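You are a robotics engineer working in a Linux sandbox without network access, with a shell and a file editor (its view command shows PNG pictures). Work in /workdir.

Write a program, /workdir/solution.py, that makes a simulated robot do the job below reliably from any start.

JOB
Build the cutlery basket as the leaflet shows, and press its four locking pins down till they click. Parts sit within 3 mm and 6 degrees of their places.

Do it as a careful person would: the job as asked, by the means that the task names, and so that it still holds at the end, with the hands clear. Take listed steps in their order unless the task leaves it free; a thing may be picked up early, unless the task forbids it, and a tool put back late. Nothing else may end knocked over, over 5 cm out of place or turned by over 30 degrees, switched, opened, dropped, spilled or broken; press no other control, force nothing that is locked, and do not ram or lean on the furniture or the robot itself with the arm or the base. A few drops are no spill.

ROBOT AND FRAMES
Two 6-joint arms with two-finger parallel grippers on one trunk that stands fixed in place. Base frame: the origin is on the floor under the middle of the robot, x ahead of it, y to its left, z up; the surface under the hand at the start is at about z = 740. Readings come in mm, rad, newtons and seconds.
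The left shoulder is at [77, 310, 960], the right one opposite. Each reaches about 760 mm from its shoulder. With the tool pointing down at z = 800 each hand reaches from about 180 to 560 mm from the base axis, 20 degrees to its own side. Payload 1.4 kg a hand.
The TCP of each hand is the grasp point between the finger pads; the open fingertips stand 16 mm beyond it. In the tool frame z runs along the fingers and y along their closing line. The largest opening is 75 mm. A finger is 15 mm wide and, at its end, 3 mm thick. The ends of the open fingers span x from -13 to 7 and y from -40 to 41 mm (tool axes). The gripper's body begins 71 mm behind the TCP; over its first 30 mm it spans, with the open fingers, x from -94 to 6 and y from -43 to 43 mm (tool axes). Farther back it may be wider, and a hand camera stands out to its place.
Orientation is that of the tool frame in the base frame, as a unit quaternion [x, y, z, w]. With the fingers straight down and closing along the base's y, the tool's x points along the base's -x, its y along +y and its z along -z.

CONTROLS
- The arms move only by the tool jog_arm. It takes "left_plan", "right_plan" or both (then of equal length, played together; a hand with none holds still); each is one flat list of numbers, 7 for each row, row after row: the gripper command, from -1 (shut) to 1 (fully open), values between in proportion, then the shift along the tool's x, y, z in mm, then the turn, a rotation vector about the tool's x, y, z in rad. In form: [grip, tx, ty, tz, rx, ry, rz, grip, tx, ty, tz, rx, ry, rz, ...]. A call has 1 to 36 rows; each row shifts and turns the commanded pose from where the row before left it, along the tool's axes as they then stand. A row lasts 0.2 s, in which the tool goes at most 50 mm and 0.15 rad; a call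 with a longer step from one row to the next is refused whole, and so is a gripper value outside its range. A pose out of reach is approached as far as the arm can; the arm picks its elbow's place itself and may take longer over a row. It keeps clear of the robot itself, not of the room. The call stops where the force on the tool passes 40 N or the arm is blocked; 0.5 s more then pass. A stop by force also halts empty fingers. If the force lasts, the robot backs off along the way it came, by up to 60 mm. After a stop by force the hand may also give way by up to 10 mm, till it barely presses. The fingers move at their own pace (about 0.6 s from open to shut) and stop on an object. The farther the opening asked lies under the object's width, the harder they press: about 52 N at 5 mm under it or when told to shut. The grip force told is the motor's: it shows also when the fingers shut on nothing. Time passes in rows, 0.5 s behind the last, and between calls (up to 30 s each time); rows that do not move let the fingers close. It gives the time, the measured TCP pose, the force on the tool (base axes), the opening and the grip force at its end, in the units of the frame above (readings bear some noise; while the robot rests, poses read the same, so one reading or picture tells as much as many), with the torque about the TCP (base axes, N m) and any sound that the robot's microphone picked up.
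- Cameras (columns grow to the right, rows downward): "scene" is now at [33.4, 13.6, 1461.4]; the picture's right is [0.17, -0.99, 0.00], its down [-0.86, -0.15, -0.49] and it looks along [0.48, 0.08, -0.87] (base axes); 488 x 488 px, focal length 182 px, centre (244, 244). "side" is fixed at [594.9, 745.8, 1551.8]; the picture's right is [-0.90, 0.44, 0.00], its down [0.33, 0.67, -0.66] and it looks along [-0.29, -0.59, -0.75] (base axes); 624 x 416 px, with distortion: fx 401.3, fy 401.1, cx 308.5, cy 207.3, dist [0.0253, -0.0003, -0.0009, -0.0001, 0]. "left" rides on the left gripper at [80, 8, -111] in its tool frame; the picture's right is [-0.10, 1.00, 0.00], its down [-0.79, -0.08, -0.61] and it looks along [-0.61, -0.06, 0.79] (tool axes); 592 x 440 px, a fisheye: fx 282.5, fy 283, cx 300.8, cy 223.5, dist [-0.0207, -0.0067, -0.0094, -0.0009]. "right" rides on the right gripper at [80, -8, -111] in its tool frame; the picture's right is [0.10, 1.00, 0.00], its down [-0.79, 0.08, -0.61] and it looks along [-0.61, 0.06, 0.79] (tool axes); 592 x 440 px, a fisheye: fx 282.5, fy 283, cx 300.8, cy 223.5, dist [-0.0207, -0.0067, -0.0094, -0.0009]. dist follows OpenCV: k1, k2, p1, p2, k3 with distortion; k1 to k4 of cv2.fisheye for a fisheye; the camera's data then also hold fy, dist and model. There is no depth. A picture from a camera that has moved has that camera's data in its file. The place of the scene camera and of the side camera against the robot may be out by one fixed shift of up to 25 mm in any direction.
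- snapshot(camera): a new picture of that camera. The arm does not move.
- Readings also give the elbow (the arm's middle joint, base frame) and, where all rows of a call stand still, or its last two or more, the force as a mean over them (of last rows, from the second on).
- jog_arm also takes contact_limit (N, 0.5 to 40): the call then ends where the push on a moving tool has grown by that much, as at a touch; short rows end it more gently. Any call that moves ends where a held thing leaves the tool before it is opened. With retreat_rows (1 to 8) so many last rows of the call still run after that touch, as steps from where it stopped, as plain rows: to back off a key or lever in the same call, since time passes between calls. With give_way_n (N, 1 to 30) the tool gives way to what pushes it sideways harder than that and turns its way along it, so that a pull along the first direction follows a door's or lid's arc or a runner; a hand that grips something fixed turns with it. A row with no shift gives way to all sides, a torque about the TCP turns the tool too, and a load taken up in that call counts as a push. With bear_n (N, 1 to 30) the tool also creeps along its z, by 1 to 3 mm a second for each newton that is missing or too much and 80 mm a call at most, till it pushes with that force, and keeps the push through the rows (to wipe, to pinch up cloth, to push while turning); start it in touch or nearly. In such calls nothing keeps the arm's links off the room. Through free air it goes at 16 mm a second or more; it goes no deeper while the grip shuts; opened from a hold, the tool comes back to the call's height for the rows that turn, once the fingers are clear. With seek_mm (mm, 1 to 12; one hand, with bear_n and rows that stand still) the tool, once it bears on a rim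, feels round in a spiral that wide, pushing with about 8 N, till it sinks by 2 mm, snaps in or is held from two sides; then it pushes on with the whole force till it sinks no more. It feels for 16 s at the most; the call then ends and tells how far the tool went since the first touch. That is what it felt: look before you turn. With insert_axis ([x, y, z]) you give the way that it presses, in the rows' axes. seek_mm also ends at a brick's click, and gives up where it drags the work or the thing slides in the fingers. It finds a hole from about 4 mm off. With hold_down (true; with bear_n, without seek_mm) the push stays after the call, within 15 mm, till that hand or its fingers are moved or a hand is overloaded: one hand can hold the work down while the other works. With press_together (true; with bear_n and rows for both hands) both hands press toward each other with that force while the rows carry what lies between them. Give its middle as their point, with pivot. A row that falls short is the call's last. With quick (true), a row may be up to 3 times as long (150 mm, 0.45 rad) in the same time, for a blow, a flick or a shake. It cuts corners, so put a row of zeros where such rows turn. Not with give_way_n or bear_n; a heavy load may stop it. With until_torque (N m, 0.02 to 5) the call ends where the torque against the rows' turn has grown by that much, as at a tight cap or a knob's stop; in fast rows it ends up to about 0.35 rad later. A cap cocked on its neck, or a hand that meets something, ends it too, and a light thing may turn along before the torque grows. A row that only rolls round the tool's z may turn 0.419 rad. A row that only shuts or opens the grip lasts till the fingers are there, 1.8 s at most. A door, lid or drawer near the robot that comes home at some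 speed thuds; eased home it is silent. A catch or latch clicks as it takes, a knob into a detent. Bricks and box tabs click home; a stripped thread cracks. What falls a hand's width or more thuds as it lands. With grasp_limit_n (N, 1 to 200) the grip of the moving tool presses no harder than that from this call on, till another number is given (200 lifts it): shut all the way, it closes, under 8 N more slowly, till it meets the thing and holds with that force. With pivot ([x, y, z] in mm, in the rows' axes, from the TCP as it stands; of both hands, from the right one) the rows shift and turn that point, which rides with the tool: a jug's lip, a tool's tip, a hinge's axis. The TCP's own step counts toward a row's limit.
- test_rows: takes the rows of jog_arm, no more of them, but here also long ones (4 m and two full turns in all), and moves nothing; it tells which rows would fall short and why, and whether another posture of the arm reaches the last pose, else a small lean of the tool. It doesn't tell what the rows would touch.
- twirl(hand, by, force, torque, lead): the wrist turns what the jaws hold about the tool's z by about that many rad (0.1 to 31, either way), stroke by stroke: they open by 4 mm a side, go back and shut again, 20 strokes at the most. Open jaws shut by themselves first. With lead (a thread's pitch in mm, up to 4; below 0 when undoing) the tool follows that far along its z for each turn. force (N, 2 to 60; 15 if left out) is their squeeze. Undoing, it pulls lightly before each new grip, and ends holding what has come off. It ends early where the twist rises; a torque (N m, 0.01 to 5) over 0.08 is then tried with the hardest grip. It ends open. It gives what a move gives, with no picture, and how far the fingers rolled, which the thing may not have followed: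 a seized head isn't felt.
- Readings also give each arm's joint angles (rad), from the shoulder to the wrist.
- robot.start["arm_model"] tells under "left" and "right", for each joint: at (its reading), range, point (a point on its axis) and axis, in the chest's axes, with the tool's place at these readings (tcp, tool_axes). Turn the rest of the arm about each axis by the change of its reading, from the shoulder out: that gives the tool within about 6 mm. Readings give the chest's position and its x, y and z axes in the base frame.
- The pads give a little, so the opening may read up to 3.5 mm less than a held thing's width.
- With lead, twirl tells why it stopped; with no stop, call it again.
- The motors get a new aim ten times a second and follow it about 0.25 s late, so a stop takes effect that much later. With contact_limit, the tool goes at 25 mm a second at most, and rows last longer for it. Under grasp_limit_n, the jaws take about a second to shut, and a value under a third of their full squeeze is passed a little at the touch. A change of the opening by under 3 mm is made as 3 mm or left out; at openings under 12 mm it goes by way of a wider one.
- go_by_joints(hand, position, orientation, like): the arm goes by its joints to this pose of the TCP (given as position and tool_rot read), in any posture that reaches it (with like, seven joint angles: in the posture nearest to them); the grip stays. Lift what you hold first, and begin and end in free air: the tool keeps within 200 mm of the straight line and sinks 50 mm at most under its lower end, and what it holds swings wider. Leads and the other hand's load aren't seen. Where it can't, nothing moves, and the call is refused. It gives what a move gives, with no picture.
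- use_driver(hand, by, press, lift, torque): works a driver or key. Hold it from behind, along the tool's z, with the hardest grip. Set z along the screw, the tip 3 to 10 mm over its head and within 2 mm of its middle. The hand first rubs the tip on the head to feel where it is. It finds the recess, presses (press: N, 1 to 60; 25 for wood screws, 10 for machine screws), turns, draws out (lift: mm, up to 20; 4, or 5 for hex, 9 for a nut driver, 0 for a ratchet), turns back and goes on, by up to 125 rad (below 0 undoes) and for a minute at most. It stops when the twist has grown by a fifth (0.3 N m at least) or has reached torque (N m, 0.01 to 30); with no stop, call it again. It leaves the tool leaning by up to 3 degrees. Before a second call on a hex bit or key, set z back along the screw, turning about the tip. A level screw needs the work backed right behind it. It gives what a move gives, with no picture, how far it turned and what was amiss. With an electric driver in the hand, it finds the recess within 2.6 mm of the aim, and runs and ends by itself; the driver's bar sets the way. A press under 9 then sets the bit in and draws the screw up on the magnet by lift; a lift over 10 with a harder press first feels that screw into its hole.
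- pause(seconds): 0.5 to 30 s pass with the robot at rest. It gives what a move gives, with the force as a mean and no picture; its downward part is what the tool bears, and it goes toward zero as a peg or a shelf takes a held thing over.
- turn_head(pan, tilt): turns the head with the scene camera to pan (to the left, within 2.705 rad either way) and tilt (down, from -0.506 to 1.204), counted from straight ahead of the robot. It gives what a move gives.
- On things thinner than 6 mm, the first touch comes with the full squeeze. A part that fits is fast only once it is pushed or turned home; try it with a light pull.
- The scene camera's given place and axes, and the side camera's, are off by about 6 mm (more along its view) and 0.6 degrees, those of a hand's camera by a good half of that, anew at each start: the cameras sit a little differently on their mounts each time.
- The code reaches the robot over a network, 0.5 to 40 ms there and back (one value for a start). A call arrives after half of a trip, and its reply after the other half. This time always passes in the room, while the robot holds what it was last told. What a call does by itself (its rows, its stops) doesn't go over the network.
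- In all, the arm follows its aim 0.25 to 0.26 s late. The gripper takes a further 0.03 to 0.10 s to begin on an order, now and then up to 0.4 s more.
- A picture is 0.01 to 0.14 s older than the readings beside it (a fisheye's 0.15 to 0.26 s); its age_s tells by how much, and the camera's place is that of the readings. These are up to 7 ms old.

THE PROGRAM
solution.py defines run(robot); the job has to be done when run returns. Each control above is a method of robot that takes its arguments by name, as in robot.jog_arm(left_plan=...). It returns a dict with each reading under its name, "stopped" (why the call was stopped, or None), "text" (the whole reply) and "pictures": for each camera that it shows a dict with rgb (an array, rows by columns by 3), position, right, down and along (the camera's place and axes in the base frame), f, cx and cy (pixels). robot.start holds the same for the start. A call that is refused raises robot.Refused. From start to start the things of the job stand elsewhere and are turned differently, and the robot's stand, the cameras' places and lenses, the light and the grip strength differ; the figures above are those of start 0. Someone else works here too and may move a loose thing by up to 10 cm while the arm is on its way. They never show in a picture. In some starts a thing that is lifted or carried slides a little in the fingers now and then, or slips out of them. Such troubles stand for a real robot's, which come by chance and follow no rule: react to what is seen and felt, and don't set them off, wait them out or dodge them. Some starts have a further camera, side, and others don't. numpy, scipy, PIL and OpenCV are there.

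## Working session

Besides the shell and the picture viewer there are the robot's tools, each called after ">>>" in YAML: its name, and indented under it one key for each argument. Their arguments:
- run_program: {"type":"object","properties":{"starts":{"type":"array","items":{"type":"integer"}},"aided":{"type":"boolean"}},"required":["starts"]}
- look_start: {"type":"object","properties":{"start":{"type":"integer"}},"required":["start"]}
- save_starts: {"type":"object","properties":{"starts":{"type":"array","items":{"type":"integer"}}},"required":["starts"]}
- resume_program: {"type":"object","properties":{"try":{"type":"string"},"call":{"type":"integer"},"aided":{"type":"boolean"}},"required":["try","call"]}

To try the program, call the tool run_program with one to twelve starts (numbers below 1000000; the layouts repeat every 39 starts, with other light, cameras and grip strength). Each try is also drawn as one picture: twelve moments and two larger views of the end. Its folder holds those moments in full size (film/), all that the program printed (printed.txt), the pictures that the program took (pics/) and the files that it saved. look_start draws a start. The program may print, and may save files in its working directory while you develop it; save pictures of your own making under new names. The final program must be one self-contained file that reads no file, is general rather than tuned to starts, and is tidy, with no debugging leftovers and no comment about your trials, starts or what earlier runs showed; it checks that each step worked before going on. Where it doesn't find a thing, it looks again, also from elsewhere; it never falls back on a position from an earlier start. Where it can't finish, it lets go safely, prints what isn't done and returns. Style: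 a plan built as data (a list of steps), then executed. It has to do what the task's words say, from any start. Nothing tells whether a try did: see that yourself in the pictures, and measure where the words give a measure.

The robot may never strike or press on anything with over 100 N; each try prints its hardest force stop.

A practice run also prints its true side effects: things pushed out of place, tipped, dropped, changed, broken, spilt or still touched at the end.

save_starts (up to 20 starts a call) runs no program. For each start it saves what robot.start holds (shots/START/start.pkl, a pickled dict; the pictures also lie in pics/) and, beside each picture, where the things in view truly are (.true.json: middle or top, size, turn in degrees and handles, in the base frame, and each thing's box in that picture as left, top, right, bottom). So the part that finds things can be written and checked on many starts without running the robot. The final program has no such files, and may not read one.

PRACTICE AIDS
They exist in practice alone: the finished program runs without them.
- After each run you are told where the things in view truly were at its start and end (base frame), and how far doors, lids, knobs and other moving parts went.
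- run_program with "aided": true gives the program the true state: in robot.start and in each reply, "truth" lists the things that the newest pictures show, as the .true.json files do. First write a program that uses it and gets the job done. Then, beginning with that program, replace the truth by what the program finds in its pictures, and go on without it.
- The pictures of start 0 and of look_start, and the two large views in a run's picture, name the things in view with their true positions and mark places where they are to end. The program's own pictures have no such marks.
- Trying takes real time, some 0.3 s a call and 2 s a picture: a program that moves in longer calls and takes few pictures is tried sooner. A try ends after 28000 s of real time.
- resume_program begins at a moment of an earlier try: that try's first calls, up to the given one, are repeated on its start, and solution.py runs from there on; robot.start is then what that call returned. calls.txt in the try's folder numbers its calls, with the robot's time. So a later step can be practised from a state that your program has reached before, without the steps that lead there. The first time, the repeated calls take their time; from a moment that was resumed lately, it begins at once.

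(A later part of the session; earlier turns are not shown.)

>>> run_program:
  starts: [131,129,117,118,119,120,123,124,125,127,130,132]
  aided: true

```text
start 131: the program ran to its end; ended at 1640 s after 874 calls; force stops 0; side effects: none; picture: runs/032_start131/film.png
truly, at the start (base frame, mm): cutlery basket middle [387.0, -67.0, 775.0], turned 3.0 degrees; long divider middle [371.0, 204.0, 782.0], turned 2.0 degrees; long divider middle [372.0, 159.0, 782.0], turned 2.0 degrees; short divider middle [365.0, 339.0, 782.0], turned 2.0 degrees; short divider middle [367.0, 294.0, 782.0], turned 2.0 degrees; short divider middle [369.0, 249.0, 782.0], turned 2.0 degrees; top rail middle [378.0, -395.0, 751.0], turned 6.0 degrees; corner post middle [301.0, -376.0, 784.0], turned -84.0 degrees; corner post middle [365.0, -243.0, 751.0], turned 115.0 degrees; corner post middle [400.0, -365.0, 784.0], turned -84.0 degrees; corner post middle [570.0, -277.0, 763.0], turned -78.0 degrees; locking pin middle [308.0, -432.0, 797.0], turned -84.0 degrees; locking pin middle [357.0, -426.0, 797.0], turned -84.0 degrees; locking pin middle [406.0, -421.0, 797.0], turned -84.0 degrees; locking pin middle [457.0, -413.0, 797.0], turned -84.0 degrees; rail tray middle [378.0, -395.0, 762.0], turned -84.0 degrees
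truly, at the end (base frame, mm): cutlery basket middle [387.0, -67.0, 775.0], turned 3.0 degrees; long divider middle [385.0, -34.0, 783.0], turned 4.0 degrees; long divider middle [389.0, -100.0, 783.0], turned 4.0 degrees; short divider middle [320.0, -72.0, 783.0], turned -86.0 degrees; short divider middle [386.0, -67.0, 783.0], turned -86.0 degrees; short divider middle [453.0, -63.0, 783.0], turned -86.0 degrees; top rail middle [387.0, -67.0, 862.0], turned 3.0 degrees; corner post middle [266.0, -166.0, 832.0], turned -87.0 degrees; corner post middle [518.0, -150.0, 832.0], turned -32.0 degrees; corner post middle [255.0, 16.0, 832.0], turned -90.0 degrees; corner post middle [507.0, 31.0, 832.0], turned -19.0 degrees; locking pin middle [266.0, -165.0, 835.0], turned -12.0 degrees; locking pin middle [507.0, 31.0, 835.0], turned -71.0 degrees; locking pin middle [518.0, -150.0, 837.0], turned -41.0 degrees; locking pin middle [255.0, 16.0, 835.0], turned -45.0 degrees; rail tray middle [378.0, -395.0, 762.0], turned -84.0 degrees
Setback: the right arm was stopped in row 12 (right hand): the held thing left the tool; the commanded pose is now the measured one
Setback: the right arm was stopped in row 10 (right hand): the held thing left the tool; the commanded pose is now the measured one
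Setback: the right arm was stopped in row 1 (right hand): the held thing left the tool; the commanded pose is now the measured one
The basket is built and its four pins are locked.
1640.3 328 3045

start 129: the program ran to its end; ended at 1275 s after 724 calls; force stops 0; side effects: none; picture: runs/032_start129/film.png
truly, at the start (base frame, mm): cutlery basket middle [407.0, 78.0, 775.0], turned -87.0 degrees; long divider middle [377.0, 353.0, 782.0], turned -1.0 degrees; long divider middle [376.0, 308.0, 782.0], turned -1.0 degrees; short divider middle [380.0, 488.0, 782.0], turned -1.0 degrees; short divider middle [379.0, 443.0, 782.0], turned -1.0 degrees; short divider middle [378.0, 398.0, 782.0], turned -1.0 degrees; top rail middle [381.0, -238.0, 751.0], turned -1.0 degrees; corner post middle [306.0, -209.0, 784.0], turned -91.0 degrees; corner post middle [356.0, -210.0, 784.0], turned -91.0 degrees; corner post middle [582.0, -308.0, 751.0], turned -126.0 degrees; corner post middle [586.0, -110.0, 763.0], turned -77.0 degrees; locking pin middle [306.0, -265.0, 797.0], turned -91.0 degrees; locking pin middle [355.0, -266.0, 797.0], turned -91.0 degrees; locking pin middle [405.0, -267.0, 797.0], turned -91.0 degrees; locking pin middle [457.0, -266.0, 797.0], turned -91.0 degrees; rail tray middle [381.0, -238.0, 762.0], turned -91.0 degrees
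truly, at the end (base frame, mm): cutlery basket middle [338.0, 63.0, 775.0], turned -89.0 degrees; long divider middle [304.0, 62.0, 783.0], turned -89.0 degrees; long divider middle [370.0, 64.0, 783.0], turned -89.0 degrees; short divider middle [336.0, 130.0, 783.0], turned 1.0 degrees; short divider middle [338.0, 63.0, 783.0], turned 1.0 degrees; short divider middle [338.0, -4.0, 783.0], turned 1.0 degrees; top rail middle [337.0, 62.0, 862.0], turned 91.0 degrees; corner post middle [430.0, -62.0, 832.0], turned -124.0 degrees; corner post middle [427.0, 190.0, 832.0], turned -64.0 degrees; corner post middle [248.0, -65.0, 832.0], turned 11.0 degrees; corner post middle [245.0, 188.0, 832.0], turned 69.0 degrees; locking pin middle [427.0, 190.0, 835.0], turned -45.0 degrees; locking pin middle [248.0, -64.0, 835.0], turned -44.0 degrees; locking pin middle [430.0, -62.0, 836.0], turned -44.0 degrees; locking pin middle [245.0, 188.0, 835.0], turned -14.0 degrees; divider tray middle [378.0, 398.0, 752.0], turned -91.0 degrees
The basket is built and its four pins are locked.
1275.2 270 2527

start 117: the program ran to its end; ended at 1104 s after 614 calls; force stops 0; side effects: none; picture: runs/032_start117/film.png
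truly, at the start (base frame, mm): cutlery basket middle [445.0, 51.0, 775.0], turned 177.0 degrees; long divider middle [412.0, 372.0, 782.0], turned -1.0 degrees; long divider middle [411.0, 327.0, 782.0], turned -1.0 degrees; short divider middle [413.0, 507.0, 782.0], turned -1.0 degrees; short divider middle [413.0, 462.0, 782.0], turned -1.0 degrees; short divider middle [412.0, 417.0, 782.0], turned -1.0 degrees; top rail middle [435.0, -240.0, 751.0], turned 0.0 degrees; corner post middle [360.0, -213.0, 784.0], turned -90.0 degrees; corner post middle [547.0, -84.0, 780.0], turned 150.0 degrees; corner post middle [460.0, -213.0, 784.0], turned -90.0 degrees; corner post middle [593.0, -93.0, 775.0], turned -141.0 degrees; locking pin middle [361.0, -269.0, 797.0], turned -90.0 degrees; locking pin middle [410.0, -269.0, 797.0], turned -90.0 degrees; locking pin middle [460.0, -269.0, 797.0], turned -90.0 degrees; locking pin middle [511.0, -267.0, 797.0], turned -90.0 degrees; divider tray middle [412.0, 417.0, 752.0], turned -91.0 degrees
truly, at the end (base frame, mm): cutlery basket middle [384.0, 20.0, 775.0], turned -180.0 degrees; long divider middle [384.0, 53.0, 783.0], turned 0.0 degrees; long divider middle [384.0, -13.0, 783.0], turned 0.0 degrees; short divider middle [317.0, 20.0, 783.0], turned -90.0 degrees; short divider middle [384.0, 21.0, 783.0], turned -90.0 degrees; short divider middle [451.0, 20.0, 783.0], turned -90.0 degrees; top rail middle [384.0, 19.0, 862.0], turned 0.0 degrees; corner post middle [510.0, 111.0, 832.0], turned -78.0 degrees; corner post middle [258.0, 110.0, 832.0], turned -21.0 degrees; corner post middle [511.0, -71.0, 832.0], turned -43.0 degrees; corner post middle [258.0, -72.0, 832.0], turned -155.0 degrees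; locking pin middle [510.0, 111.0, 835.0], turned -60.0 degrees; locking pin middle [258.0, -71.0, 835.0], turned -45.0 degrees; locking pin middle [258.0, 111.0, 835.0], turned -15.0 degrees; locking pin middle [510.0, -71.0, 835.0], turned -75.0 degrees; divider tray middle [412.0, 417.0, 752.0], turned -91.0 degrees
The basket is built and its four pins are locked.
1103.7 216 2265

start 118: the program ran to its end; ended at 1104 s after 663 calls; force stops 0; side effects: none; picture: runs/032_start118/film.png
truly, at the start (base frame, mm): cutlery basket middle [491.0, -43.0, 775.0], turned 170.0 degrees; long divider middle [453.0, 208.0, 782.0], turned -3.0 degrees; long divider middle [450.0, 163.0, 782.0], turned -3.0 degrees; short divider middle [461.0, 343.0, 782.0], turned -3.0 degrees; short divider middle [458.0, 298.0, 782.0], turned -3.0 degrees; short divider middle [455.0, 253.0, 782.0], turned -3.0 degrees; top rail middle [435.0, -340.0, 751.0], turned 0.0 degrees; corner post middle [360.0, -313.0, 784.0], turned -90.0 degrees; corner post middle [410.0, -313.0, 784.0], turned -90.0 degrees; corner post middle [460.0, -313.0, 784.0], turned -90.0 degrees; corner post middle [517.0, -261.0, 765.0], turned 45.0 degrees; locking pin middle [360.0, -369.0, 797.0], turned -90.0 degrees; locking pin middle [410.0, -369.0, 797.0], turned -90.0 degrees; locking pin middle [460.0, -369.0, 797.0], turned -90.0 degrees; locking pin middle [511.0, -367.0, 797.0], turned -90.0 degrees; rail tray middle [435.0, -340.0, 762.0], turned -90.0 degrees
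truly, at the end (base frame, mm): cutlery basket middle [395.0, -13.0, 775.0], turned -180.0 degrees; long divider middle [395.0, -46.0, 783.0], turned 0.0 degrees; long divider middle [395.0, 20.0, 783.0], turned 0.0 degrees; short divider middle [328.0, -12.0, 783.0], turned -90.0 degrees; short divider middle [395.0, -13.0, 783.0], turned -90.0 degrees; short divider middle [462.0, -12.0, 783.0], turned -90.0 degrees; top rail middle [395.0, -13.0, 862.0], turned 0.0 degrees; corner post middle [269.0, -105.0, 832.0], turned -89.0 degrees; corner post middle [521.0, 78.0, 832.0], turned -24.0 degrees; corner post middle [521.0, -103.0, 832.0], turned -44.0 degrees; corner post middle [269.0, 77.0, 832.0], turned -113.0 degrees; locking pin middle [269.0, -104.0, 835.0], turned -30.0 degrees; locking pin middle [269.0, 78.0, 835.0], turned 0.0 degrees; locking pin middle [521.0, -104.0, 835.0], turned -60.0 degrees; locking pin middle [521.0, 78.0, 835.0], turned -15.0 degrees; rail tray middle [435.0, -340.0, 762.0], turned -90.0 degrees
The basket is built and its four pins are locked.
1103.6 252 2313

start 119: the program ran to its end; ended at 1164 s after 687 calls; force stops 0; side effects: none; picture: runs/032_start119/film.png
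truly, at the start (base frame, mm): cutlery basket middle [359.0, 27.0, 775.0], turned -168.0 degrees; long divider middle [335.0, 313.0, 782.0], turned -1.0 degrees; long divider middle [334.0, 268.0, 782.0], turned -1.0 degrees; short divider middle [337.0, 447.0, 782.0], turned -1.0 degrees; short divider middle [337.0, 402.0, 782.0], turned -1.0 degrees; short divider middle [336.0, 357.0, 782.0], turned -1.0 degrees; top rail middle [333.0, -286.0, 751.0], turned -5.0 degrees; corner post middle [261.0, -253.0, 784.0], turned -95.0 degrees; corner post middle [466.0, -147.0, 775.0], turned 107.0 degrees; corner post middle [360.0, -261.0, 784.0], turned -95.0 degrees; corner post middle [461.0, -252.0, 771.0], turned -39.0 degrees; locking pin middle [257.0, -308.0, 797.0], turned -95.0 degrees; locking pin middle [306.0, -312.0, 797.0], turned -95.0 degrees; locking pin middle [356.0, -316.0, 797.0], turned -95.0 degrees; locking pin middle [407.0, -319.0, 797.0], turned -95.0 degrees; rail tray middle [333.0, -286.0, 762.0], turned -95.0 degrees
truly, at the end (base frame, mm): cutlery basket middle [359.0, 27.0, 775.0], turned -168.0 degrees; long divider middle [366.0, -5.0, 783.0], turned 12.0 degrees; long divider middle [352.0, 59.0, 783.0], turned 12.0 degrees; short divider middle [293.0, 13.0, 783.0], turned -78.0 degrees; short divider middle [359.0, 27.0, 783.0], turned -78.0 degrees; short divider middle [425.0, 41.0, 783.0], turned -78.0 degrees; top rail middle [359.0, 27.0, 862.0], turned 13.0 degrees; corner post middle [463.0, 143.0, 832.0], turned -42.0 degrees; corner post middle [217.0, 88.0, 832.0], turned 154.0 degrees; corner post middle [256.0, -89.0, 832.0], turned -77.0 degrees; corner post middle [502.0, -35.0, 832.0], turned -135.0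 degrees; locking pin middle [463.0, 143.0, 836.0], turned -17.0 degrees; locking pin middle [217.0, 88.0, 835.0], turned -48.0 degrees; locking pin middle [256.0, -89.0, 835.0], turned -33.0 degrees; locking pin middle [502.0, -35.0, 835.0], turned -63.0 degrees; divider tray middle [336.0, 357.0, 752.0], turned -91.0 degrees
The basket is built and its four pins are locked.
1164.0 261 2430

start 120: the program ran to its end; ended at 1095 s after 619 calls; force stops 0; side effects: none; picture: runs/032_start120/film.png
truly, at the start (base frame, mm): cutlery basket middle [537.0, -112.0, 775.0], turned 3.0 degrees; long divider middle [475.0, 186.0, 782.0], turned 0.0 degrees; long divider middle [475.0, 141.0, 782.0], turned 0.0 degrees; short divider middle [475.0, 321.0, 782.0], turned 0.0 degrees; short divider middle [475.0, 276.0, 782.0], turned 0.0 degrees; short divider middle [475.0, 231.0, 782.0], turned 0.0 degrees; top rail middle [476.0, -398.0, 751.0], turned -5.0 degrees; corner post middle [404.0, -365.0, 784.0], turned -95.0 degrees; corner post middle [446.0, -243.0, 782.0], turned -71.0 degrees; corner post middle [504.0, -373.0, 784.0], turned -95.0 degrees; corner post middle [553.0, -377.0, 784.0], turned -95.0 degrees; locking pin middle [400.0, -420.0, 797.0], turned -95.0 degrees; locking pin middle [450.0, -424.0, 797.0], turned -95.0 degrees; locking pin middle [499.0, -428.0, 797.0], turned -95.0 degrees; locking pin middle [551.0, -431.0, 797.0], turned -95.0 degrees; divider tray middle [475.0, 231.0, 752.0], turned -90.0 degrees
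truly, at the end (base frame, mm): cutlery basket middle [390.0, -66.0, 775.0], turned 90.0 degrees; long divider middle [423.0, -66.0, 783.0], turned -90.0 degrees; long divider middle [357.0, -66.0, 783.0], turned -90.0 degrees; short divider middle [390.0, -66.0, 783.0], turned 0.0 degrees; short divider middle [390.0, -133.0, 783.0], turned 0.0 degrees; short divider middle [389.0, 1.0, 783.0], turned 0.0 degrees; top rail middle [390.0, -67.0, 862.0], turned 90.0 degrees; corner post middle [299.0, -193.0, 832.0], turned -105.0 degrees; corner post middle [481.0, -192.0, 832.0], turned 115.0 degrees; corner post middle [481.0, 60.0, 832.0], turned -29.0 degrees; corner post middle [299.0, 60.0, 832.0], turned -89.0 degrees; locking pin middle [481.0, -192.0, 835.0], turned -60.0 degrees; locking pin middle [299.0, -192.0, 835.0], turned -30.0 degrees; locking pin middle [299.0, 60.0, 835.0], turned 0.0 degrees; locking pin middle [481.0, 60.0, 835.0], turned -30.0 degrees; rail tray middle [476.0, -398.0, 762.0], turned -95.0 degrees
The basket is built and its four pins are locked.
1094.6 228 2259

start 123: the program ran to its end; ended at 1386 s after 773 calls; force stops 0; side effects: none; picture: runs/032_start123/film.png
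truly, at the start (base frame, mm): cutlery basket middle [466.0, -46.0, 775.0], turned 4.0 degrees; long divider middle [443.0, 230.0, 782.0], turned -4.0 degrees; long divider middle [440.0, 185.0, 782.0], turned -4.0 degrees; short divider middle [453.0, 364.0, 782.0], turned -4.0 degrees; short divider middle [450.0, 319.0, 782.0], turned -4.0 degrees; short divider middle [446.0, 275.0, 782.0], turned -4.0 degrees; top rail middle [440.0, -358.0, 751.0], turned -1.0 degrees; corner post middle [365.0, -329.0, 784.0], turned -91.0 degrees; corner post middle [550.0, -196.0, 775.0], turned 74.0 degrees; corner post middle [643.0, -243.0, 766.0], turned 104.0 degrees; corner post middle [273.0, -248.0, 786.0], turned -111.0 degrees; locking pin middle [365.0, -385.0, 797.0], turned -91.0 degrees; locking pin middle [415.0, -386.0, 797.0], turned -91.0 degrees; locking pin middle [464.0, -387.0, 797.0], turned -91.0 degrees; locking pin middle [516.0, -386.0, 797.0], turned -91.0 degrees; rail tray middle [440.0, -358.0, 762.0], turned -91.0 degrees
truly, at the end (base frame, mm): cutlery basket middle [362.0, -28.0, 775.0], turned 90.0 degrees; long divider middle [395.0, -28.0, 783.0], turned -90.0 degrees; long divider middle [329.0, -28.0, 783.0], turned -90.0 degrees; short divider middle [361.0, 39.0, 783.0], turned 1.0 degrees; short divider middle [361.0, -28.0, 783.0], turned 0.0 degrees; short divider middle [362.0, -95.0, 783.0], turned 1.0 degrees; top rail middle [362.0, -29.0, 862.0], turned 90.0 degrees; corner post middle [271.0, -155.0, 832.0], turned -83.0 degrees; corner post middle [452.0, 98.0, 832.0], turned 82.0 degrees; corner post middle [270.0, 97.0, 832.0], turned 109.0 degrees; corner post middle [454.0, -154.0, 832.0], turned -124.0 degrees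; locking pin middle [272.0, -155.0, 836.0], turned -30.0 degrees; locking pin middle [454.0, -154.0, 835.0], turned -59.0 degrees; locking pin middle [270.0, 97.0, 835.0], turned 1.0 degrees; locking pin middle [452.0, 98.0, 835.0], turned -30.0 degrees; rail tray middle [440.0, -358.0, 762.0], turned -91.0 degrees
Setback: the basket isn't where it was
Setback: the right arm was stopped in row 3 (right hand): the arm was blocked; the commanded pose is now the measured one
The basket is built and its four pins are locked.
1386.3 283 2663

start 124: the program ran to its end; ended at 1178 s after 662 calls; force stops 0; side effects: none; picture: runs/032_start124/film.png
truly, at the start (base frame, mm): cutlery basket middle [509.0, 66.0, 775.0], turned -88.0 degrees; long divider middle [467.0, 340.0, 782.0], turned -3.0 degrees; long divider middle [465.0, 295.0, 782.0], turned -3.0 degrees; short divider middle [473.0, 474.0, 782.0], turned -3.0 degrees; short divider middle [471.0, 429.0, 782.0], turned -3.0 degrees; short divider middle [469.0, 385.0, 782.0], turned -3.0 degrees; top rail middle [490.0, -290.0, 751.0], turned -4.0 degrees; corner post middle [417.0, -257.0, 784.0], turned -94.0 degrees; corner post middle [518.0, -212.0, 765.0], turned 5.0 degrees; corner post middle [580.0, -125.0, 751.0], turned 176.0 degrees; corner post middle [566.0, -268.0, 784.0], turned -94.0 degrees; locking pin middle [413.0, -313.0, 797.0], turned -94.0 degrees; locking pin middle [463.0, -316.0, 797.0], turned -94.0 degrees; locking pin middle [513.0, -320.0, 797.0], turned -94.0 degrees; locking pin middle [564.0, -322.0, 797.0], turned -94.0 degrees; rail tray middle [490.0, -290.0, 762.0], turned -94.0 degrees
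truly, at the end (base frame, mm): cutlery basket middle [393.0, 21.0, 775.0], turned -90.0 degrees; long divider middle [360.0, 21.0, 783.0], turned -90.0 degrees; long divider middle [426.0, 21.0, 783.0], turned -90.0 degrees; short divider middle [392.0, -45.0, 783.0], turned 0.0 degrees; short divider middle [393.0, 22.0, 783.0], turned 0.0 degrees; short divider middle [394.0, 89.0, 783.0], turned 0.0 degrees; top rail middle [393.0, 21.0, 862.0], turned 90.0 degrees; corner post middle [484.0, -105.0, 832.0], turned -120.0 degrees; corner post middle [485.0, 147.0, 832.0], turned -23.0 degrees; corner post middle [302.0, 147.0, 832.0], turned 37.0 degrees; corner post middle [301.0, -105.0, 832.0], turned -107.0 degrees; locking pin middle [484.0, -105.0, 835.0], turned -75.0 degrees; locking pin middle [302.0, -105.0, 835.0], turned -45.0 degrees; locking pin middle [303.0, 147.0, 835.0], turned -15.0 degrees; locking pin middle [485.0, 147.0, 835.0], turned -60.0 degrees; divider tray middle [470.0, 369.0, 752.0], turned -95.0 degrees
Setback: the right arm was stopped in row 4 (right hand): the arm was blocked; the commanded pose is now the measured one
The basket is built and its four pins are locked.
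1177.9 232 2419

start 125: the program ran to its end; ended at 1196 s after 698 calls; force stops 0; side effects: none; picture: runs/032_start125/film.png
truly, at the start (base frame, mm): cutlery basket middle [351.0, 47.0, 775.0], turned 77.0 degrees; long divider middle [381.0, 366.0, 782.0], turned -6.0 degrees; long divider middle [376.0, 321.0, 782.0], turned -6.0 degrees; short divider middle [394.0, 500.0, 782.0], turned -6.0 degrees; short divider middle [390.0, 455.0, 782.0], turned -6.0 degrees; short divider middle [385.0, 411.0, 782.0], turned -6.0 degrees; top rail middle [377.0, -273.0, 751.0], turned -2.0 degrees; corner post middle [303.0, -244.0, 784.0], turned -92.0 degrees; corner post middle [477.0, -217.0, 759.0], turned -58.0 degrees; corner post middle [403.0, -247.0, 784.0], turned -92.0 degrees; corner post middle [453.0, -248.0, 784.0], turned -92.0 degrees; locking pin middle [302.0, -299.0, 797.0], turned -92.0 degrees; locking pin middle [351.0, -301.0, 797.0], turned -92.0 degrees; locking pin middle [401.0, -302.0, 797.0], turned -92.0 degrees; locking pin middle [453.0, -302.0, 797.0], turned -92.0 degrees; rail tray middle [377.0, -273.0, 762.0], turned -92.0 degrees
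truly, at the end (base frame, mm): cutlery basket middle [351.0, 47.0, 775.0], turned 78.0 degrees; long divider middle [319.0, 55.0, 783.0], turned -102.0 degrees; long divider middle [383.0, 41.0, 783.0], turned -102.0 degrees; short divider middle [336.0, -18.0, 783.0], turned -12.0 degrees; short divider middle [351.0, 48.0, 783.0], turned -12.0 degrees; short divider middle [365.0, 113.0, 783.0], turned -12.0 degrees; top rail middle [350.0, 47.0, 862.0], turned 78.0 degrees; corner post middle [467.0, 151.0, 832.0], turned -35.0 degrees; corner post middle [413.0, -95.0, 832.0], turned -140.0 degrees; corner post middle [289.0, 190.0, 832.0], turned -12.0 degrees; corner post middle [235.0, -56.0, 832.0], turned -103.0 degrees; locking pin middle [467.0, 151.0, 835.0], turned -58.0 degrees; locking pin middle [235.0, -56.0, 836.0], turned -43.0 degrees; locking pin middle [413.0, -95.0, 835.0], turned -57.0 degrees; locking pin middle [290.0, 190.0, 835.0], turned -27.0 degrees; divider tray middle [385.0, 411.0, 752.0], turned -96.0 degrees
The basket is built and its four pins are locked.
1195.5 268 2473

start 127: the program ran to its end; ended at 1218 s after 709 calls; force stops 0; side effects: none; picture: runs/032_start127/film.png
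truly, at the start (base frame, mm): cutlery basket middle [472.0, -75.0, 775.0], turned -90.0 degrees; long divider middle [503.0, 208.0, 782.0], turned 7.0 degrees; long divider middle [509.0, 163.0, 782.0], turned 7.0 degrees; short divider middle [485.0, 342.0, 782.0], turned 7.0 degrees; short divider middle [491.0, 297.0, 782.0], turned 7.0 degrees; short divider middle [497.0, 253.0, 782.0], turned 7.0 degrees; top rail middle [472.0, -399.0, 751.0], turned 2.0 degrees; corner post middle [397.0, -375.0, 784.0], turned -88.0 degrees; corner post middle [505.0, -248.0, 775.0], turned -110.0 degrees; corner post middle [656.0, -403.0, 775.0], turned -155.0 degrees; corner post middle [368.0, -327.0, 764.0], turned 49.0 degrees; locking pin middle [399.0, -430.0, 797.0], turned -88.0 degrees; locking pin middle [449.0, -429.0, 797.0], turned -88.0 degrees; locking pin middle [498.0, -427.0, 797.0], turned -88.0 degrees; locking pin middle [550.0, -424.0, 797.0], turned -88.0 degrees; divider tray middle [497.0, 253.0, 752.0], turned -83.0 degrees
truly, at the end (base frame, mm): cutlery basket middle [395.0, -62.0, 775.0], turned -91.0 degrees; long divider middle [429.0, -62.0, 783.0], turned -91.0 degrees; long divider middle [363.0, -61.0, 783.0], turned -91.0 degrees; short divider middle [396.0, 6.0, 783.0], turned -1.0 degrees; short divider middle [395.0, -61.0, 783.0], turned -1.0 degrees; short divider middle [395.0, -129.0, 783.0], turned -1.0 degrees; top rail middle [396.0, -62.0, 862.0], turned 89.0 degrees; corner post middle [485.0, -189.0, 832.0], turned -137.0 degrees; corner post middle [488.0, 63.0, 832.0], turned 37.0 degrees; corner post middle [306.0, 65.0, 832.0], turned -82.0 degrees; corner post middle [303.0, -187.0, 832.0], turned -161.0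 degrees; locking pin middle [485.0, -189.0, 835.0], turned -45.0 degrees; locking pin middle [306.0, 65.0, 835.0], turned 14.0 degrees; locking pin middle [303.0, -187.0, 835.0], turned -31.0 degrees; locking pin middle [488.0, 63.0, 835.0], turned -46.0 degrees; rail tray middle [472.0, -399.0, 762.0], turned -88.0 degrees
Setback: the left arm was stopped in row 7 (left hand): the held thing left the tool; the commanded pose is now the measured one
Setback: the left arm was stopped in row 8 (left hand): the held thing left the tool; the commanded pose is now the measured one
The basket is built and its four pins are locked.
1217.9 257 2410

start 130: the program ran to its end; ended at 1763 s after 1082 calls; force stops 0; side effects: none; picture: runs/032_start130/film.png
truly, at the start (base frame, mm): cutlery basket middle [378.0, 70.0, 775.0], turned 176.0 degrees; long divider middle [321.0, 325.0, 782.0], turned -2.0 degrees; long divider middle [320.0, 280.0, 782.0], turned -2.0 degrees; short divider middle [326.0, 460.0, 782.0], turned -2.0 degrees; short divider middle [324.0, 415.0, 782.0], turned -2.0 degrees; short divider middle [323.0, 370.0, 782.0], turned -2.0 degrees; top rail middle [335.0, -240.0, 751.0], turned 0.0 degrees; corner post middle [260.0, -213.0, 784.0], turned -90.0 degrees; corner post middle [310.0, -213.0, 784.0], turned -90.0 degrees; corner post middle [353.0, -96.0, 775.0], turned -148.0 degrees; corner post middle [420.0, -72.0, 751.0], turned -149.0 degrees; locking pin middle [261.0, -269.0, 797.0], turned -90.0 degrees; locking pin middle [310.0, -269.0, 797.0], turned -90.0 degrees; locking pin middle [360.0, -269.0, 797.0], turned -90.0 degrees; locking pin middle [411.0, -267.0, 797.0], turned -90.0 degrees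; rail tray middle [335.0, -240.0, 762.0], turned -90.0 degrees
truly, at the end (base frame, mm): cutlery basket middle [377.0, 68.0, 775.0], turned 177.0 degrees; long divider middle [375.0, 36.0, 783.0], turned -3.0 degrees; long divider middle [379.0, 102.0, 783.0], turned -3.0 degrees; short divider middle [309.0, 72.0, 783.0], turned -93.0 degrees; short divider middle [377.0, 68.0, 783.0], turned -93.0 degrees; short divider middle [443.0, 65.0, 783.0], turned -93.0 degrees; top rail middle [377.0, 68.0, 862.0], turned -3.0 degrees; corner post middle [507.0, 152.0, 832.0], turned -25.0 degrees; corner post middle [498.0, -29.0, 832.0], turned -65.0 degrees; corner post middle [256.0, 166.0, 832.0], turned -116.0 degrees; corner post middle [246.0, -16.0, 832.0], turned -70.0 degrees; locking pin middle [507.0, 153.0, 835.0], turned -32.0 degrees; locking pin middle [246.0, -16.0, 835.0], turned -48.0 degrees; locking pin middle [256.0, 166.0, 835.0], turned -19.0 degrees; locking pin middle [498.0, -29.0, 835.0], turned -63.0 degrees; divider tray middle [323.0, 370.0, 752.0], turned -92.0 degrees
Setback: the pin won't go in
Setback: the pin won't go in
Setback: the pin won't go in
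Setback: the pin won't go in
The basket is built and its four pins are locked.
1762.9 433 3585

start 132: the program ran to its end; ended at 1216 s after 685 calls; force stops 0; side effects: none; picture: runs/032_start132/film.png
truly, at the start (base frame, mm): cutlery basket middle [493.0, 15.0, 775.0], turned -1.0 degrees; long divider middle [489.0, 337.0, 782.0], turned -9.0 degrees; long divider middle [483.0, 292.0, 782.0], turned -9.0 degrees; short divider middle [510.0, 470.0, 782.0], turned -9.0 degrees; short divider middle [503.0, 426.0, 782.0], turned -9.0 degrees; short divider middle [496.0, 381.0, 782.0], turned -9.0 degrees; top rail middle [486.0, -279.0, 751.0], turned 0.0 degrees; corner post middle [411.0, -253.0, 784.0], turned -90.0 degrees; corner post middle [461.0, -252.0, 784.0], turned -90.0 degrees; corner post middle [511.0, -252.0, 784.0], turned -90.0 degrees; corner post middle [687.0, -162.0, 766.0], turned -176.0 degrees; locking pin middle [412.0, -308.0, 797.0], turned -90.0 degrees; locking pin middle [461.0, -308.0, 797.0], turned -90.0 degrees; locking pin middle [511.0, -308.0, 797.0], turned -90.0 degrees; locking pin middle [562.0, -306.0, 797.0], turned -90.0 degrees; divider tray middle [496.0, 381.0, 752.0], turned -99.0 degrees
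truly, at the end (base frame, mm): cutlery basket middle [405.0, 16.0, 775.0], turned -90.0 degrees; long divider middle [372.0, 16.0, 783.0], turned -90.0 degrees; long divider middle [438.0, 16.0, 783.0], turned -90.0 degrees; short divider middle [405.0, -51.0, 783.0], turned 0.0 degrees; short divider middle [405.0, 16.0, 783.0], turned 0.0 degrees; short divider middle [405.0, 83.0, 783.0], turned 0.0 degrees; top rail middle [405.0, 15.0, 862.0], turned 90.0 degrees; corner post middle [314.0, 141.0, 832.0], turned -92.0 degrees; corner post middle [496.0, -110.0, 832.0], turned -106.0 degrees; corner post middle [496.0, 142.0, 832.0], turned -22.0 degrees; corner post middle [314.0, -111.0, 832.0], turned 113.0 degrees; locking pin middle [314.0, -110.0, 835.0], turned -44.0 degrees; locking pin middle [496.0, -110.0, 835.0], turned -74.0 degrees; locking pin middle [314.0, 142.0, 835.0], turned -14.0 degrees; locking pin middle [496.0, 142.0, 835.0], turned -60.0 degrees; divider tray middle [496.0, 381.0, 752.0], turned -99.0 degrees
The basket is built and its four pins are locked.
1216.0 258 2474
```

```bash
cd /workdir; grep -n "PRINT\|FIT pin\|TAKE pin" runs/032_start130/log.txt | cut -c1-200; n=$(grep -n "PRINT" runs/032_start130/log.txt | head -1 | cut -d: -f1); sed -n "$((n-85)),$((n-30))p" runs/032_start130/log.txt | cut -c1-215
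```

```text
342:[736|401] TAKE pin left cost 3.1 at [ 260.2 -267.2  749.4] tool z [0.15, -0.6, -0.79] phi -40 grip [-6.2  0.  92.7] 40 q [ 1.2  1.   1.   0.6  1.5 -0. ]
352:[763|413] FIT pin seat [511.2 152.7 798. ] basket
386:[816|454] TAKE pin right cost 2.3 at [ 411.1 -268.1  749.2] tool z [0.47, -0.0, -0.88] phi -30 grip [-5.6  0.  93.7] 40 q [0.1 0.2 2.2 0.2 1.6 0.1]
396:[841|466] FIT pin seat [497.8 -29.  798. ] basket
424:[884|501] TAKE pin right cost 2.4 at [ 360.7 -267.2  749.2] tool z [0.44, 0.28, -0.86] phi -30 grip [-5.6  0.  93.7] 40 q [-0.   0.   2.4  0.2  1.3 -0.5]
432:[906|511] FIT pin seat [259.3 168.9 798.5] basket
503:[1022|591] PRINT Setback: the pin won't go in
505:[1024|594] FIT pin seat [260.1 169.5 799.1] basket
575:[1146|673] PRINT Setback: the pin won't go in
577:[1149|676] FIT pin seat [260.5 169.2 799.3] basket
652:[1262|760] PRINT Setback: the pin won't go in
654:[1264|763] FIT pin seat [ 360.8 -267.1  748.9] rail tray
684:[1322|798] TAKE pin right cost 2.3 at [ 361.6 -266.   749.1] tool z [0.45, 0.03, -0.89] phi -30 grip [-5.6  0.  93.7] 40 q [0.1 0.1 2.4 0.2 1.6 0.1]
690:[1343|806] FIT pin seat [259.7 169.3 799.5] basket
792:[1489|917] PRINT Setback: the pin won't go in
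794:[1492|920] FIT pin seat [ 361.3 -267.1  748.9] rail tray
810:[1524|939] TAKE pin right cost 2.3 at [ 362.4 -266.6  748.6] tool z [0.44, 0.03, -0.9] phi -30 grip [-5.6  0.  93.7] 40 q [0.1 0.1 2.4 0.3 1.6 0.1]
816:[1537|946] FIT pin seat [260.3 169.1 799.3] basket
842:[1575|977] TAKE pin right cost 1.8 at [ 312.3 -266.6  748.9] tool z [0.17, 0.03, -0.99] phi -10 grip [-4.   0.  95.4] 40 q [0.1 0.1 2.3 0.6 1.6 0.1]
848:[1596|985] FIT pin seat [248.2 -15.2 798.7] basket
930:[1763|1082] PRINT The basket is built and its four pins are locked.
931:[1763|1082] PRINT 1762.9 433 3585
[875|493]   push 10 [498.2 -31.2 824.5] F [-0.4 -0.1 10.1]
[877|495]   push 14 [494.5 -30.  801.9] F [1.6 0.6 8.5]
[881|497]   push 0 [500.5 -30.5 794.3] F [ 1.2  1.8 -2.4]
[882|498]   grip 40 39.6
[884|500]   v196 l ba:158/0.72 pi:28/0.91(1.8) rel [0.1 0.  4.8] sd [0.4 0.4 1.2]  t-e [-1.4  0.1  1.1] tilt 1
[884|501]   v197 r ba:153/0.65(2.2) pi:38/0.92 rel [0.1 0.  4.6] sd [0.4 0.4 0.4]  t-e [-1.3  0.1  1.3] tilt 1
[884|501] TAKE pin right cost 2.4 at [ 360.7 -267.2  749.2] tool z [0.44, 0.28, -0.86] phi -30 grip [-5.6  0.  93.7] 40 q [-0.   0.   2.4  0.2  1.3 -0.5]
[893|504]   v198 r ba:158/0.51 pi:61/0.84 t-e [-0.2 -0.9 -0.8] tilt 2
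[896|505]   run 0 [-2.4  1.4 -0.9] 
[896|506]   v199 r ba:151/0.50 pi:63/0.83 t-e [-0.2 -0.9 -0.7] tilt 2
[899|507]   run 0 [ 0.4 -0.2 -1.5] 
[899|508]   v200 r ba:137/0.52 pi:63/0.80 lo:44/0.35! t-e [-0.2 -0.9 -0.7] tilt 2
[903|509]   run 22 [0.2 0.2 1.1] 
[904|510]   grip 0 22.4
[906|511] FIT pin seat [259.3 168.9 798.5] basket
[912|513]   v201 r ba:130/0.70(1.8) pi*:69/0.75 rel [ -0.1   2.9 116. ] sd [0.3 0.8 0.6] in [37.  -0.2 85.9] t-e [-1.7 -5.  -0.8] tilt 1
[917|515]   v202 l ba:268/0.71(1.9) pi*:51/0.65 rel [  0.1   3.5 116.4] sd [0.3 0.8 0.7] in [37.1 -0.2 85.7] t-e [-1.8 -4.3 -0.2] tilt 1
[920|516]   run 0 [ 1.4 -0.8  2. ] 
[920|517]   v203 r ba:135/0.73(1.3) pi*:69/0.72 rel [-4.   1.  91.9] sd [0.3 0.7 0.5] in [36.9 -0.2 85.6] t-e [-1.7 -4.3 -0.8] tilt 3
[920|518]   v204 l ba:274/0.72 pi*:64/0.72 rel [-4.1  0.5 92.4] sd [0.2 0.5 0.2] in [37.1 -0.3 85.1] t-e [-1.6 -3.8 -1.3] tilt 3
[923|519]   run 0 [-0.3 -0.5 -1. ] 
[923|520]   v205 r ba:137/0.71 pi*:69/0.67 rel [-0.9  0.9 88.9] sd [0.2 0.5 0.2] in [37.  -0.3 85.2] t-e [-1.8 -3.8 -0.8] tilt 3
[923|521]   v206 l ba:275/0.72 pi*:67/0.70 rel [-0.9  1.1 89. ] sd [0.2 0.4 0.2] in [36.8 -0.3 85.2] t-e [-1.8 -3.8 -0.9] tilt 3
[927|522]   run 9 [-0.5 -0.9 -8.3] 
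[928|523]   push 3 [259.6 169.7 869.2] F [1.  1.4 4.2]
[928|524]   v207 r ba:135/0.70 pi*:69/0.58 rel [ 0.   1.6 80.9] sd [0.4 0.9 0.4] in [36.5 -0.2 85.4] t-e [-1.3 -4.6 -0.8] tilt 2
[928|525]   v208 l ba:273/0.70 pi*:74/0.63 rel [ 0.2  2.3 81.2] sd [0.2 0.5 0.3] in [35.7 -0.2 85.6] t-e [-1.5 -4.9 -1.1] tilt 2
[930|527]   v209 l ba:271/0.70 pi*:66/0.68(1.0) rel [ -0.4   0.8 101.4] sd [0.7 2.2 0.7] in [35.9 -0.2 85.3] t-e [-1.8 -4.3 -1.3] tilt 2
[933|528]   run 0 [ 0.1 -1.1 -0.4] 
[933|529]   v210 r ba:143/0.68 pi*:68/0.74 rel [-0.7  1.4 94.4] sd [0.5 1.5 0.4] in [35.3 -0.  85.7] t-e [-2.  -4.2 -1.3] tilt 4
[933|530]   v211 l ba:272/0.71 pi*:64/0.70 rel [-0.8  1.2 94.3] sd [0.4 1.3 0.2] in [35.5 -0.  85.6] t-e [-2.  -4.1 -1.2] tilt 4
[936|531]   run 0 [-0.8  0.7  2. ] 
[936|532]   v212 r ba:143/0.71 pi*:69/0.67 rel [-0.  -0.2 84.5] sd [0.4 1.2 0.3] in [35.2  0.  85.9] t-e [-1.6 -4.6 -1.4] tilt 4
[936|533]   v213 l ba:272/0.72 pi*:73/0.69(1.5) rel [-0.3 -1.7 84.6] sd [0.2 0.5 0.2] in [36.5 -0.1 85.1] t-e [-1.4 -3.9 -1.4] tilt 4
[939|534]   run 0 [0.6 0.5 0.1] 
[939|535]   v214 r ba:140/0.70 pi*:68/0.68 rel [-1.3 -0.  87.3] sd [0.2 0.5 0.2] in [36.4 -0.1 85.2] t-e [-1.5 -4.1 -1.2] tilt 4
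[939|536]   v215 l ba:272/0.71 pi*:74/0.64 rel [-1.3  0.1 87.3] sd [0.2 0.4 0.2] in [36.2 -0.  85.3] t-e [-1.5 -4.3 -1.1] tilt 4
[943|537]   run 9 [-1.1 -1.9 -8.3] 
[944|538]   push 3 [261.  170.4 869.4] F [-0.7  0.3  2.4]
[944|539]   v216 r ba:136/0.69 pi*:69/0.60 rel [ 0.5  2.1 81. ] sd [0.3 0.9 0.4] in [36.1  0.  85.5] t-e [-1.8 -4.8 -0.9] tilt 2
[944|540]   v217 l ba:269/0.72 pi*:74/0.64 rel [ 0.5  2.3 81.3] sd [0.2 0.4 0.2] in [35.7  0.1 85.5] t-e [-1.8 -4.7 -1.2] tilt 2
[946|542]   v218 l ba:269/0.71 pi*:67/0.67 rel [  0.7   0.5 100.1] sd [0.6 2.2 0.7] in [36.   0.  85.1] t-e [-2.  -4.  -0.9] tilt 2
[949|543]   run 0 [-0.6  0.2 -0.8] 
[949|544]   v219 r ba:139/0.69(1.2) pi*:69/0.71 rel [ 1.5 -0.3 94.9] sd [0.5 1.5 0.4] in [36.   0.2 85.2] t-e [-2.  -4.6 -1.7] tilt 4
[949|545]   v220 l ba:269/0.71 pi*:64/0.71 rel [ 1.4 -0.5 94.6] sd [0.4 1.3 0.2] in [36.2  0.2 85.2] t-e [-1.9 -3.7 -1.5] tilt 4
[954|546]   run 9 [-0.6 -0.2 -8.5] 
[955|547]   push 3 [261.3 168.7 869.5] F [1.  1.3 3.9]
[955|548]   v221 r ba:138/0.69 pi*:69/0.58 rel [ 1.   0.8 81. ] sd [0.5 1.4 0.4] in [35.7  0.3 85.8] t-e [-1.3 -4.6 -0.8] tilt 3
[959|550]   run 0 [-0.7  0.6  0.4] 
[959|551]   v222 r ba:142/0.70(1.2) pi*:69/0.80(1.5) rel [-1.6  1.7 92.8] sd [0.6 2.  0.6] in [34.9  0.5 86.9] t-e [-2.  -5.7 -0.7] tilt 4
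[963|552]   run 9 [-0.  -2.2 -7.4] 
[965|553]   push 3 [259.3 172.3 868.8] F [1.4 1.3 2.6]
[965|554]   v223 r ba:136/0.71(1.2) pi*:69/0.68 rel [-0.9  4.  80. ] sd [0.6 1.9 0.6] in [34.1  0.6 87.5] t-e [-1.8 -6.8  0.1] tilt 3
[969|556]   run 0 [-0.9 -0.5 -0.3] 
[969|557]   v224 r ba:144/0.71 pi*:69/0.79 rel [-1.2  0.3 94.2] sd [0.4 1.3 0.6] in [33.5  0.6 87.8] t-e [-2.2 -7.  -0.2] tilt 4
[972|558]   run 0 [ 0.5  0.7 -0.1] 
```

```bash
cd /workdir; for s in 123 124; do n=$(grep -n "PRINT.*blocked" runs/032_start$s/log.txt | head -1 | cut -d: -f1); echo == $s; sed -n "$((n-12)),$((n+6))p" runs/032_start$s/log.txt | cut -c1-215; done; grep -n "TRUEMOVE\|PRINT" runs/032_start123/log.txt | cut -c1-150
```

```text
== 123
[1069|570]   v215 r ba:59/0.74 pi*:57/0.55 rel [-2.4  1.7 68.4] sd [0.7 0.7 0.4] in [57.3 -0.7 73.6] t-e [-2.1  0.  -1.2] tilt 0
[1069|571]   v216 l ba:170/0.58 ra:162/0.30! pi*:35/0.56 sh:22/0.20! le:60/0.72(1.6) rel [-2.4  1.8 68.4] sd [0.3 0.3 0.3] in [57.5 -0.7 73.5] t-e [-2.4  0.2 -1.1] tilt 0
[1070|572]   push 0 [453.7  96.4 858.2] F [ 0.1  1.3 -1.2]
[1073|574]   push 3 [453.9  95.2 847.4] F [2.  1.7 0.8]
[1073|575]   v217 r ba:64/0.71(1.0) pi*:51/0.56 rel [-1.8  1.9 58.9] sd [0.7 0.8 0.4] in [57.6 -0.7 73.4] t-e [-1.1  0.6 -0.7] tilt 0
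[1073|576]   v218 l ba:168/0.59 pi*:27/0.46! sh:21/0.25! rel [-1.4  1.7 58.7] sd [0.7 0.8 0.4] in [57.6 -0.7 73.4] t-e [-1.5  0.4 -0.5] tilt 0
[1075|577]   push 0 [454.3  98.2 849.5] F [2.  2.4 0.6]
[1078|579]   push 6 [453.6  96.2 827.5] F [-0.7  0.   7. ]
[1080|581]   push 10 [454.7  97.4 823.7] F [ 0.4 -2.1 13.4]
[1083|583]   TEXT stops so far: 1
[1083|583]   TEXT stopped in row 3 (right hand): the arm was blocked; the commanded pose is now the measured one
[1084|584]   grip 40 40.0
[1086|585] PRINT Setback: the right arm was stopped in row 3 (right hand): the arm was blocked; the commanded pose is now the measured one
[1087|586]   grip 40 40.0
[1089|588]   grip 32 32.0
[1090|589] TAKE pin right cost 1.8 at [ 367.7 -384.6  749.2] tool z [0.16, -0.02, -0.99] phi -10 grip [-4.   0.  95.4] 40 q [-0.3  0.3  2.   0.7  1.5 -0. ]
[1100|592]   v219 r ba:77/0.56(1.4) pi:60/0.90 t-e [ 0.4  0.2 -0.9] tilt 3
[1103|593]   run 0 [ 1.  -0.5  1.4] 
[1103|594]   v220 r ba:75/0.52(2.1) pi:59/0.85 t-e [ 0.5  0.2 -0.8] tilt 3
== 124
[830|450]   push 3 [482.4 141.9 843.2] F [-0.3 -1.2  0.9]
[830|451]   v173/174 r ba:41/0.73(2.1) pi*:51/0.72 rel [ 2.6 -2.3 56. ] sd [0.7 0.7 0.3] in [70.   0.9 63.1] t-e [-0.5  0.2 -1.7] tilt 1
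[830|452]   v174/175 l ba:150/0.61 pi*:29/0.68 rel [ 2.7 -2.5 55.9] sd [0.3 0.3 0.3] in [70.2  0.9 62.8] t-e [-0.7  0.3 -1.7] tilt 1
[832|453]   push 0 [483.7 142.9 845.9] F [ 0.8 -0.2  0.1]
[835|455]   push 3 [484.7 140.5 842.7] F [1.7 3.2 1. ]
[835|456]   v175/176 r ba:45/0.70(2.0) pi*:49/0.71 rel [ 2.4 -2.8 53.6] sd [0.7 0.7 0.3] in [70.2  0.9 62.8] t-e [ 0.2  0.6 -1.4] tilt 1
[835|457]   v176/177 l ba:150/0.62 pi*:27/0.61 rel [ 2.1 -2.5 53.5] sd [0.4 0.3 0.3] in [70.1  0.9 63. ] t-e [-0.2  0.4 -1.3] tilt 1
[837|458]   push 0 [483.3 142.9 843.1] F [-0.4  0.2 -1.5]
[840|460]   push 6 [484.8 144.4 826.5] F [-1.7  0.   7. ]
[843|462]   TEXT stops so far: 1
[843|462]   TEXT stopped in row 4 (right hand): the arm was blocked; the commanded pose is now the measured one
[844|463]   grip 40 40.3
[846|464] PRINT Setback: the right arm was stopped in row 4 (right hand): the arm was blocked; the commanded pose is now the measured one
[847|465]   grip 40 40.3
[849|467]   grip 32 32.3
[850|468] TAKE pin right cost 2.0 at [ 414.6 -312.2  749.5] tool z [0.33, 0.01, -0.94] phi -20 grip [-4.9  0.  94.6] 40 q [-0.1  0.3  2.   0.5  1.5  0.1]
[859|471]   v177/178 r ba:107/0.63(1.1) pi:61/0.77 t-e [ 0.8 -0.3 -1.1] tilt 2
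[862|472]   run 0 [ 1.1 -0.9  3.5] 
[862|473]   v178/179 r ba:96/0.62(1.8) raT:199/0.86(1.5) pi:61/0.74 t-e [ 0.7 -0.2 -1. ] tilt 2
56:[171|70] PRINT Setback: the basket isn't where it was
60:[179|76]   TRUEMOVE cutlery basket [466. -46. 775.] [437.   3. 775.]
182:[470|213]   TRUEMOVE cutlery basket [437.   3. 775.] [368. -36. 794.]
185:[476|217]   TRUEMOVE cutlery basket [368. -36. 794.] [362. -28. 775.]
497:[1086|585] PRINT Setback: the right arm was stopped in row 3 (right hand): the arm was blocked; the commanded pose is now the measured one
651:[1386|773] PRINT The basket is built and its four pins are locked.
652:[1386|773] PRINT 1386.3 283 2663
```

```bash
cd /workdir/runs/032_start130; python3 - <<'E'
import cv2,numpy as np
ims=[cv2.imread(f'v{n}.jpg') for n in (205,206,207,208)]
ims=[cv2.resize(i,None,fx=1.6,fy=1.6,interpolation=cv2.INTER_CUBIC) for i in ims]
cv2.imwrite('/tmp/m.png',np.vstack([np.hstack(ims[:2]),np.hstack(ims[2:])]))
E
sed -n '816,841p' log.txt | cut -c1-200
```

```text
[1537|946] FIT pin seat [260.3 169.1 799.3] basket
[1542|948]   v390 r ba:123/0.72(2.8) pi*:70/0.79(1.5) rel [  0.3   0.1 118.8] sd [0.4 0.9 0.9] in [41.8  1.  85.2] t-e [-1.1 -2.9  0.5] tilt 1
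[1547|950]   v391 l ba:271/0.72 pi*:48/0.68 rel [  0.2   0.9 119.2] sd [0.3 0.9 0.9] in [41.9  1.  84.9] t-e [-1.8 -3.5  0.2] tilt 1
[1550|951]   run 0 [1.6 1.5 4.7] 
[1550|952]   v392 r ba:138/0.71(1.3) pi*:70/0.68 rel [-2.1 -2.2 88.2] sd [0.3 0.7 0.8] in [42.1  1.  85.3] t-e [-1.5 -3.1  0.1] tilt 1
[1550|953]   v393 l ba:272/0.72 pi*:64/0.78 rel [-2.3 -3.3 90.1] sd [0.2 0.3 0.2] in [42.2  0.9 83.2] t-e [-1.  -1.1 -1.8] tilt 1
[1553|954]   run 0 [ 0.1 -0.  -2.5] 
[1553|955]   v394 r ba:134/0.72 pi*:70/0.63 rel [-0.9  0.2 92.2] sd [0.2 0.3 0.2] in [42.2  0.9 83.1] t-e [-0.5 -1.1 -0.9] tilt 0
[1553|956]   v395 l ba:272/0.72 pi*:65/0.72 rel [-0.9 -0.1 92.3] sd [0.2 0.3 0.2] in [42.3  0.8 83. ] t-e [-0.4 -0.9 -1. ] tilt 0
[1556|957]   run 0 [-0.2 -0.8 -0.7] 
[1556|958]   v396 r ba:130/0.72 pi*:70/0.63 rel [ 0.1  0.8 87.4] sd [0.2 0.3 0.2] in [42.4  0.8 83. ] t-e [-0.6 -0.6 -1.1] tilt 0
[1556|959]   v397 l ba:272/0.71 pi*:67/0.68 rel [ 0.1  0.6 87.5] sd [0.1 0.2 0.2] in [42.4  0.8 82.9] t-e [-0.5 -1.4 -2.2] tilt 0
[1559|960]   run 9 [0.1 0.9 3.4] 
[1561|961]   push 3 [259.9 166.6 857.3] F [0.  1.6 0.6]
[1561|962]   v398 r ba:129/0.73 pi*:58/0.65 rel [-0.2 -1.5 68.4] sd [0.3 0.9 0.4] in [42.1  0.8 83. ] t-e [-0.9 -1.6 -1. ] tilt 1
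[1561|963]   v399 l ba:273/0.71 pi*:62/0.62 rel [-0.1 -1.2 68.2] sd [0.3 0.8 0.2] in [41.9  0.8 83.1] t-e [-0.8 -1.6 -1.9] tilt 1
[1562|964]   push 0 [260.7 167.4 858. ] F [ 2.1  2.6 -0.6]
[1565|966]   push 3 [257.4 166.5 841.4] F [ 0.  -0.4  1. ]
[1565|967]   v400 r ba:126/0.71(1.8) pi*:48/0.77 rel [-1.3 -1.4 53.1] sd [0.4 1.1 0.4] in [41.2  0.8 83.5] t-e [-1.9 -1.7 -1.8] tilt 1
[1565|968]   v401 l ba:265/0.71 pi*:50/0.61 rel [-1.3 -1.1 53. ] sd [0.3 0.9 0.2] in [41.   0.8 83.6] t-e [-1.8 -1.7 -1.7] tilt 1
[1566|969]   push 0 [259.4 168.4 842.9] F [0.5 0.4 0.6]
[1569|971]   push 6 [260.2 167.8 815.7] F [1.2 1.9 1.4]
[1572|973]   push 0 [258.7 167.2 802.7] F [ 1.7  2.6 -2.5]
[1573|974]   grip 40 39.6
[1575|976]   v402 l ba:257/0.71 pi:38/0.96(3.3) rel [-0.1 -0.  10.2] sd [0.4 0.4 0.8]  t-e [-0.1  0.4  1. ] tilt 1
[1575|977]   v403 r ba:131/0.74 pi:40/0.92(1.4) rel [-0.   0.1 11.4] sd [0.4 0.4 0.4]  t-e [-0.4 -0.3 -0.1] tilt 1
```

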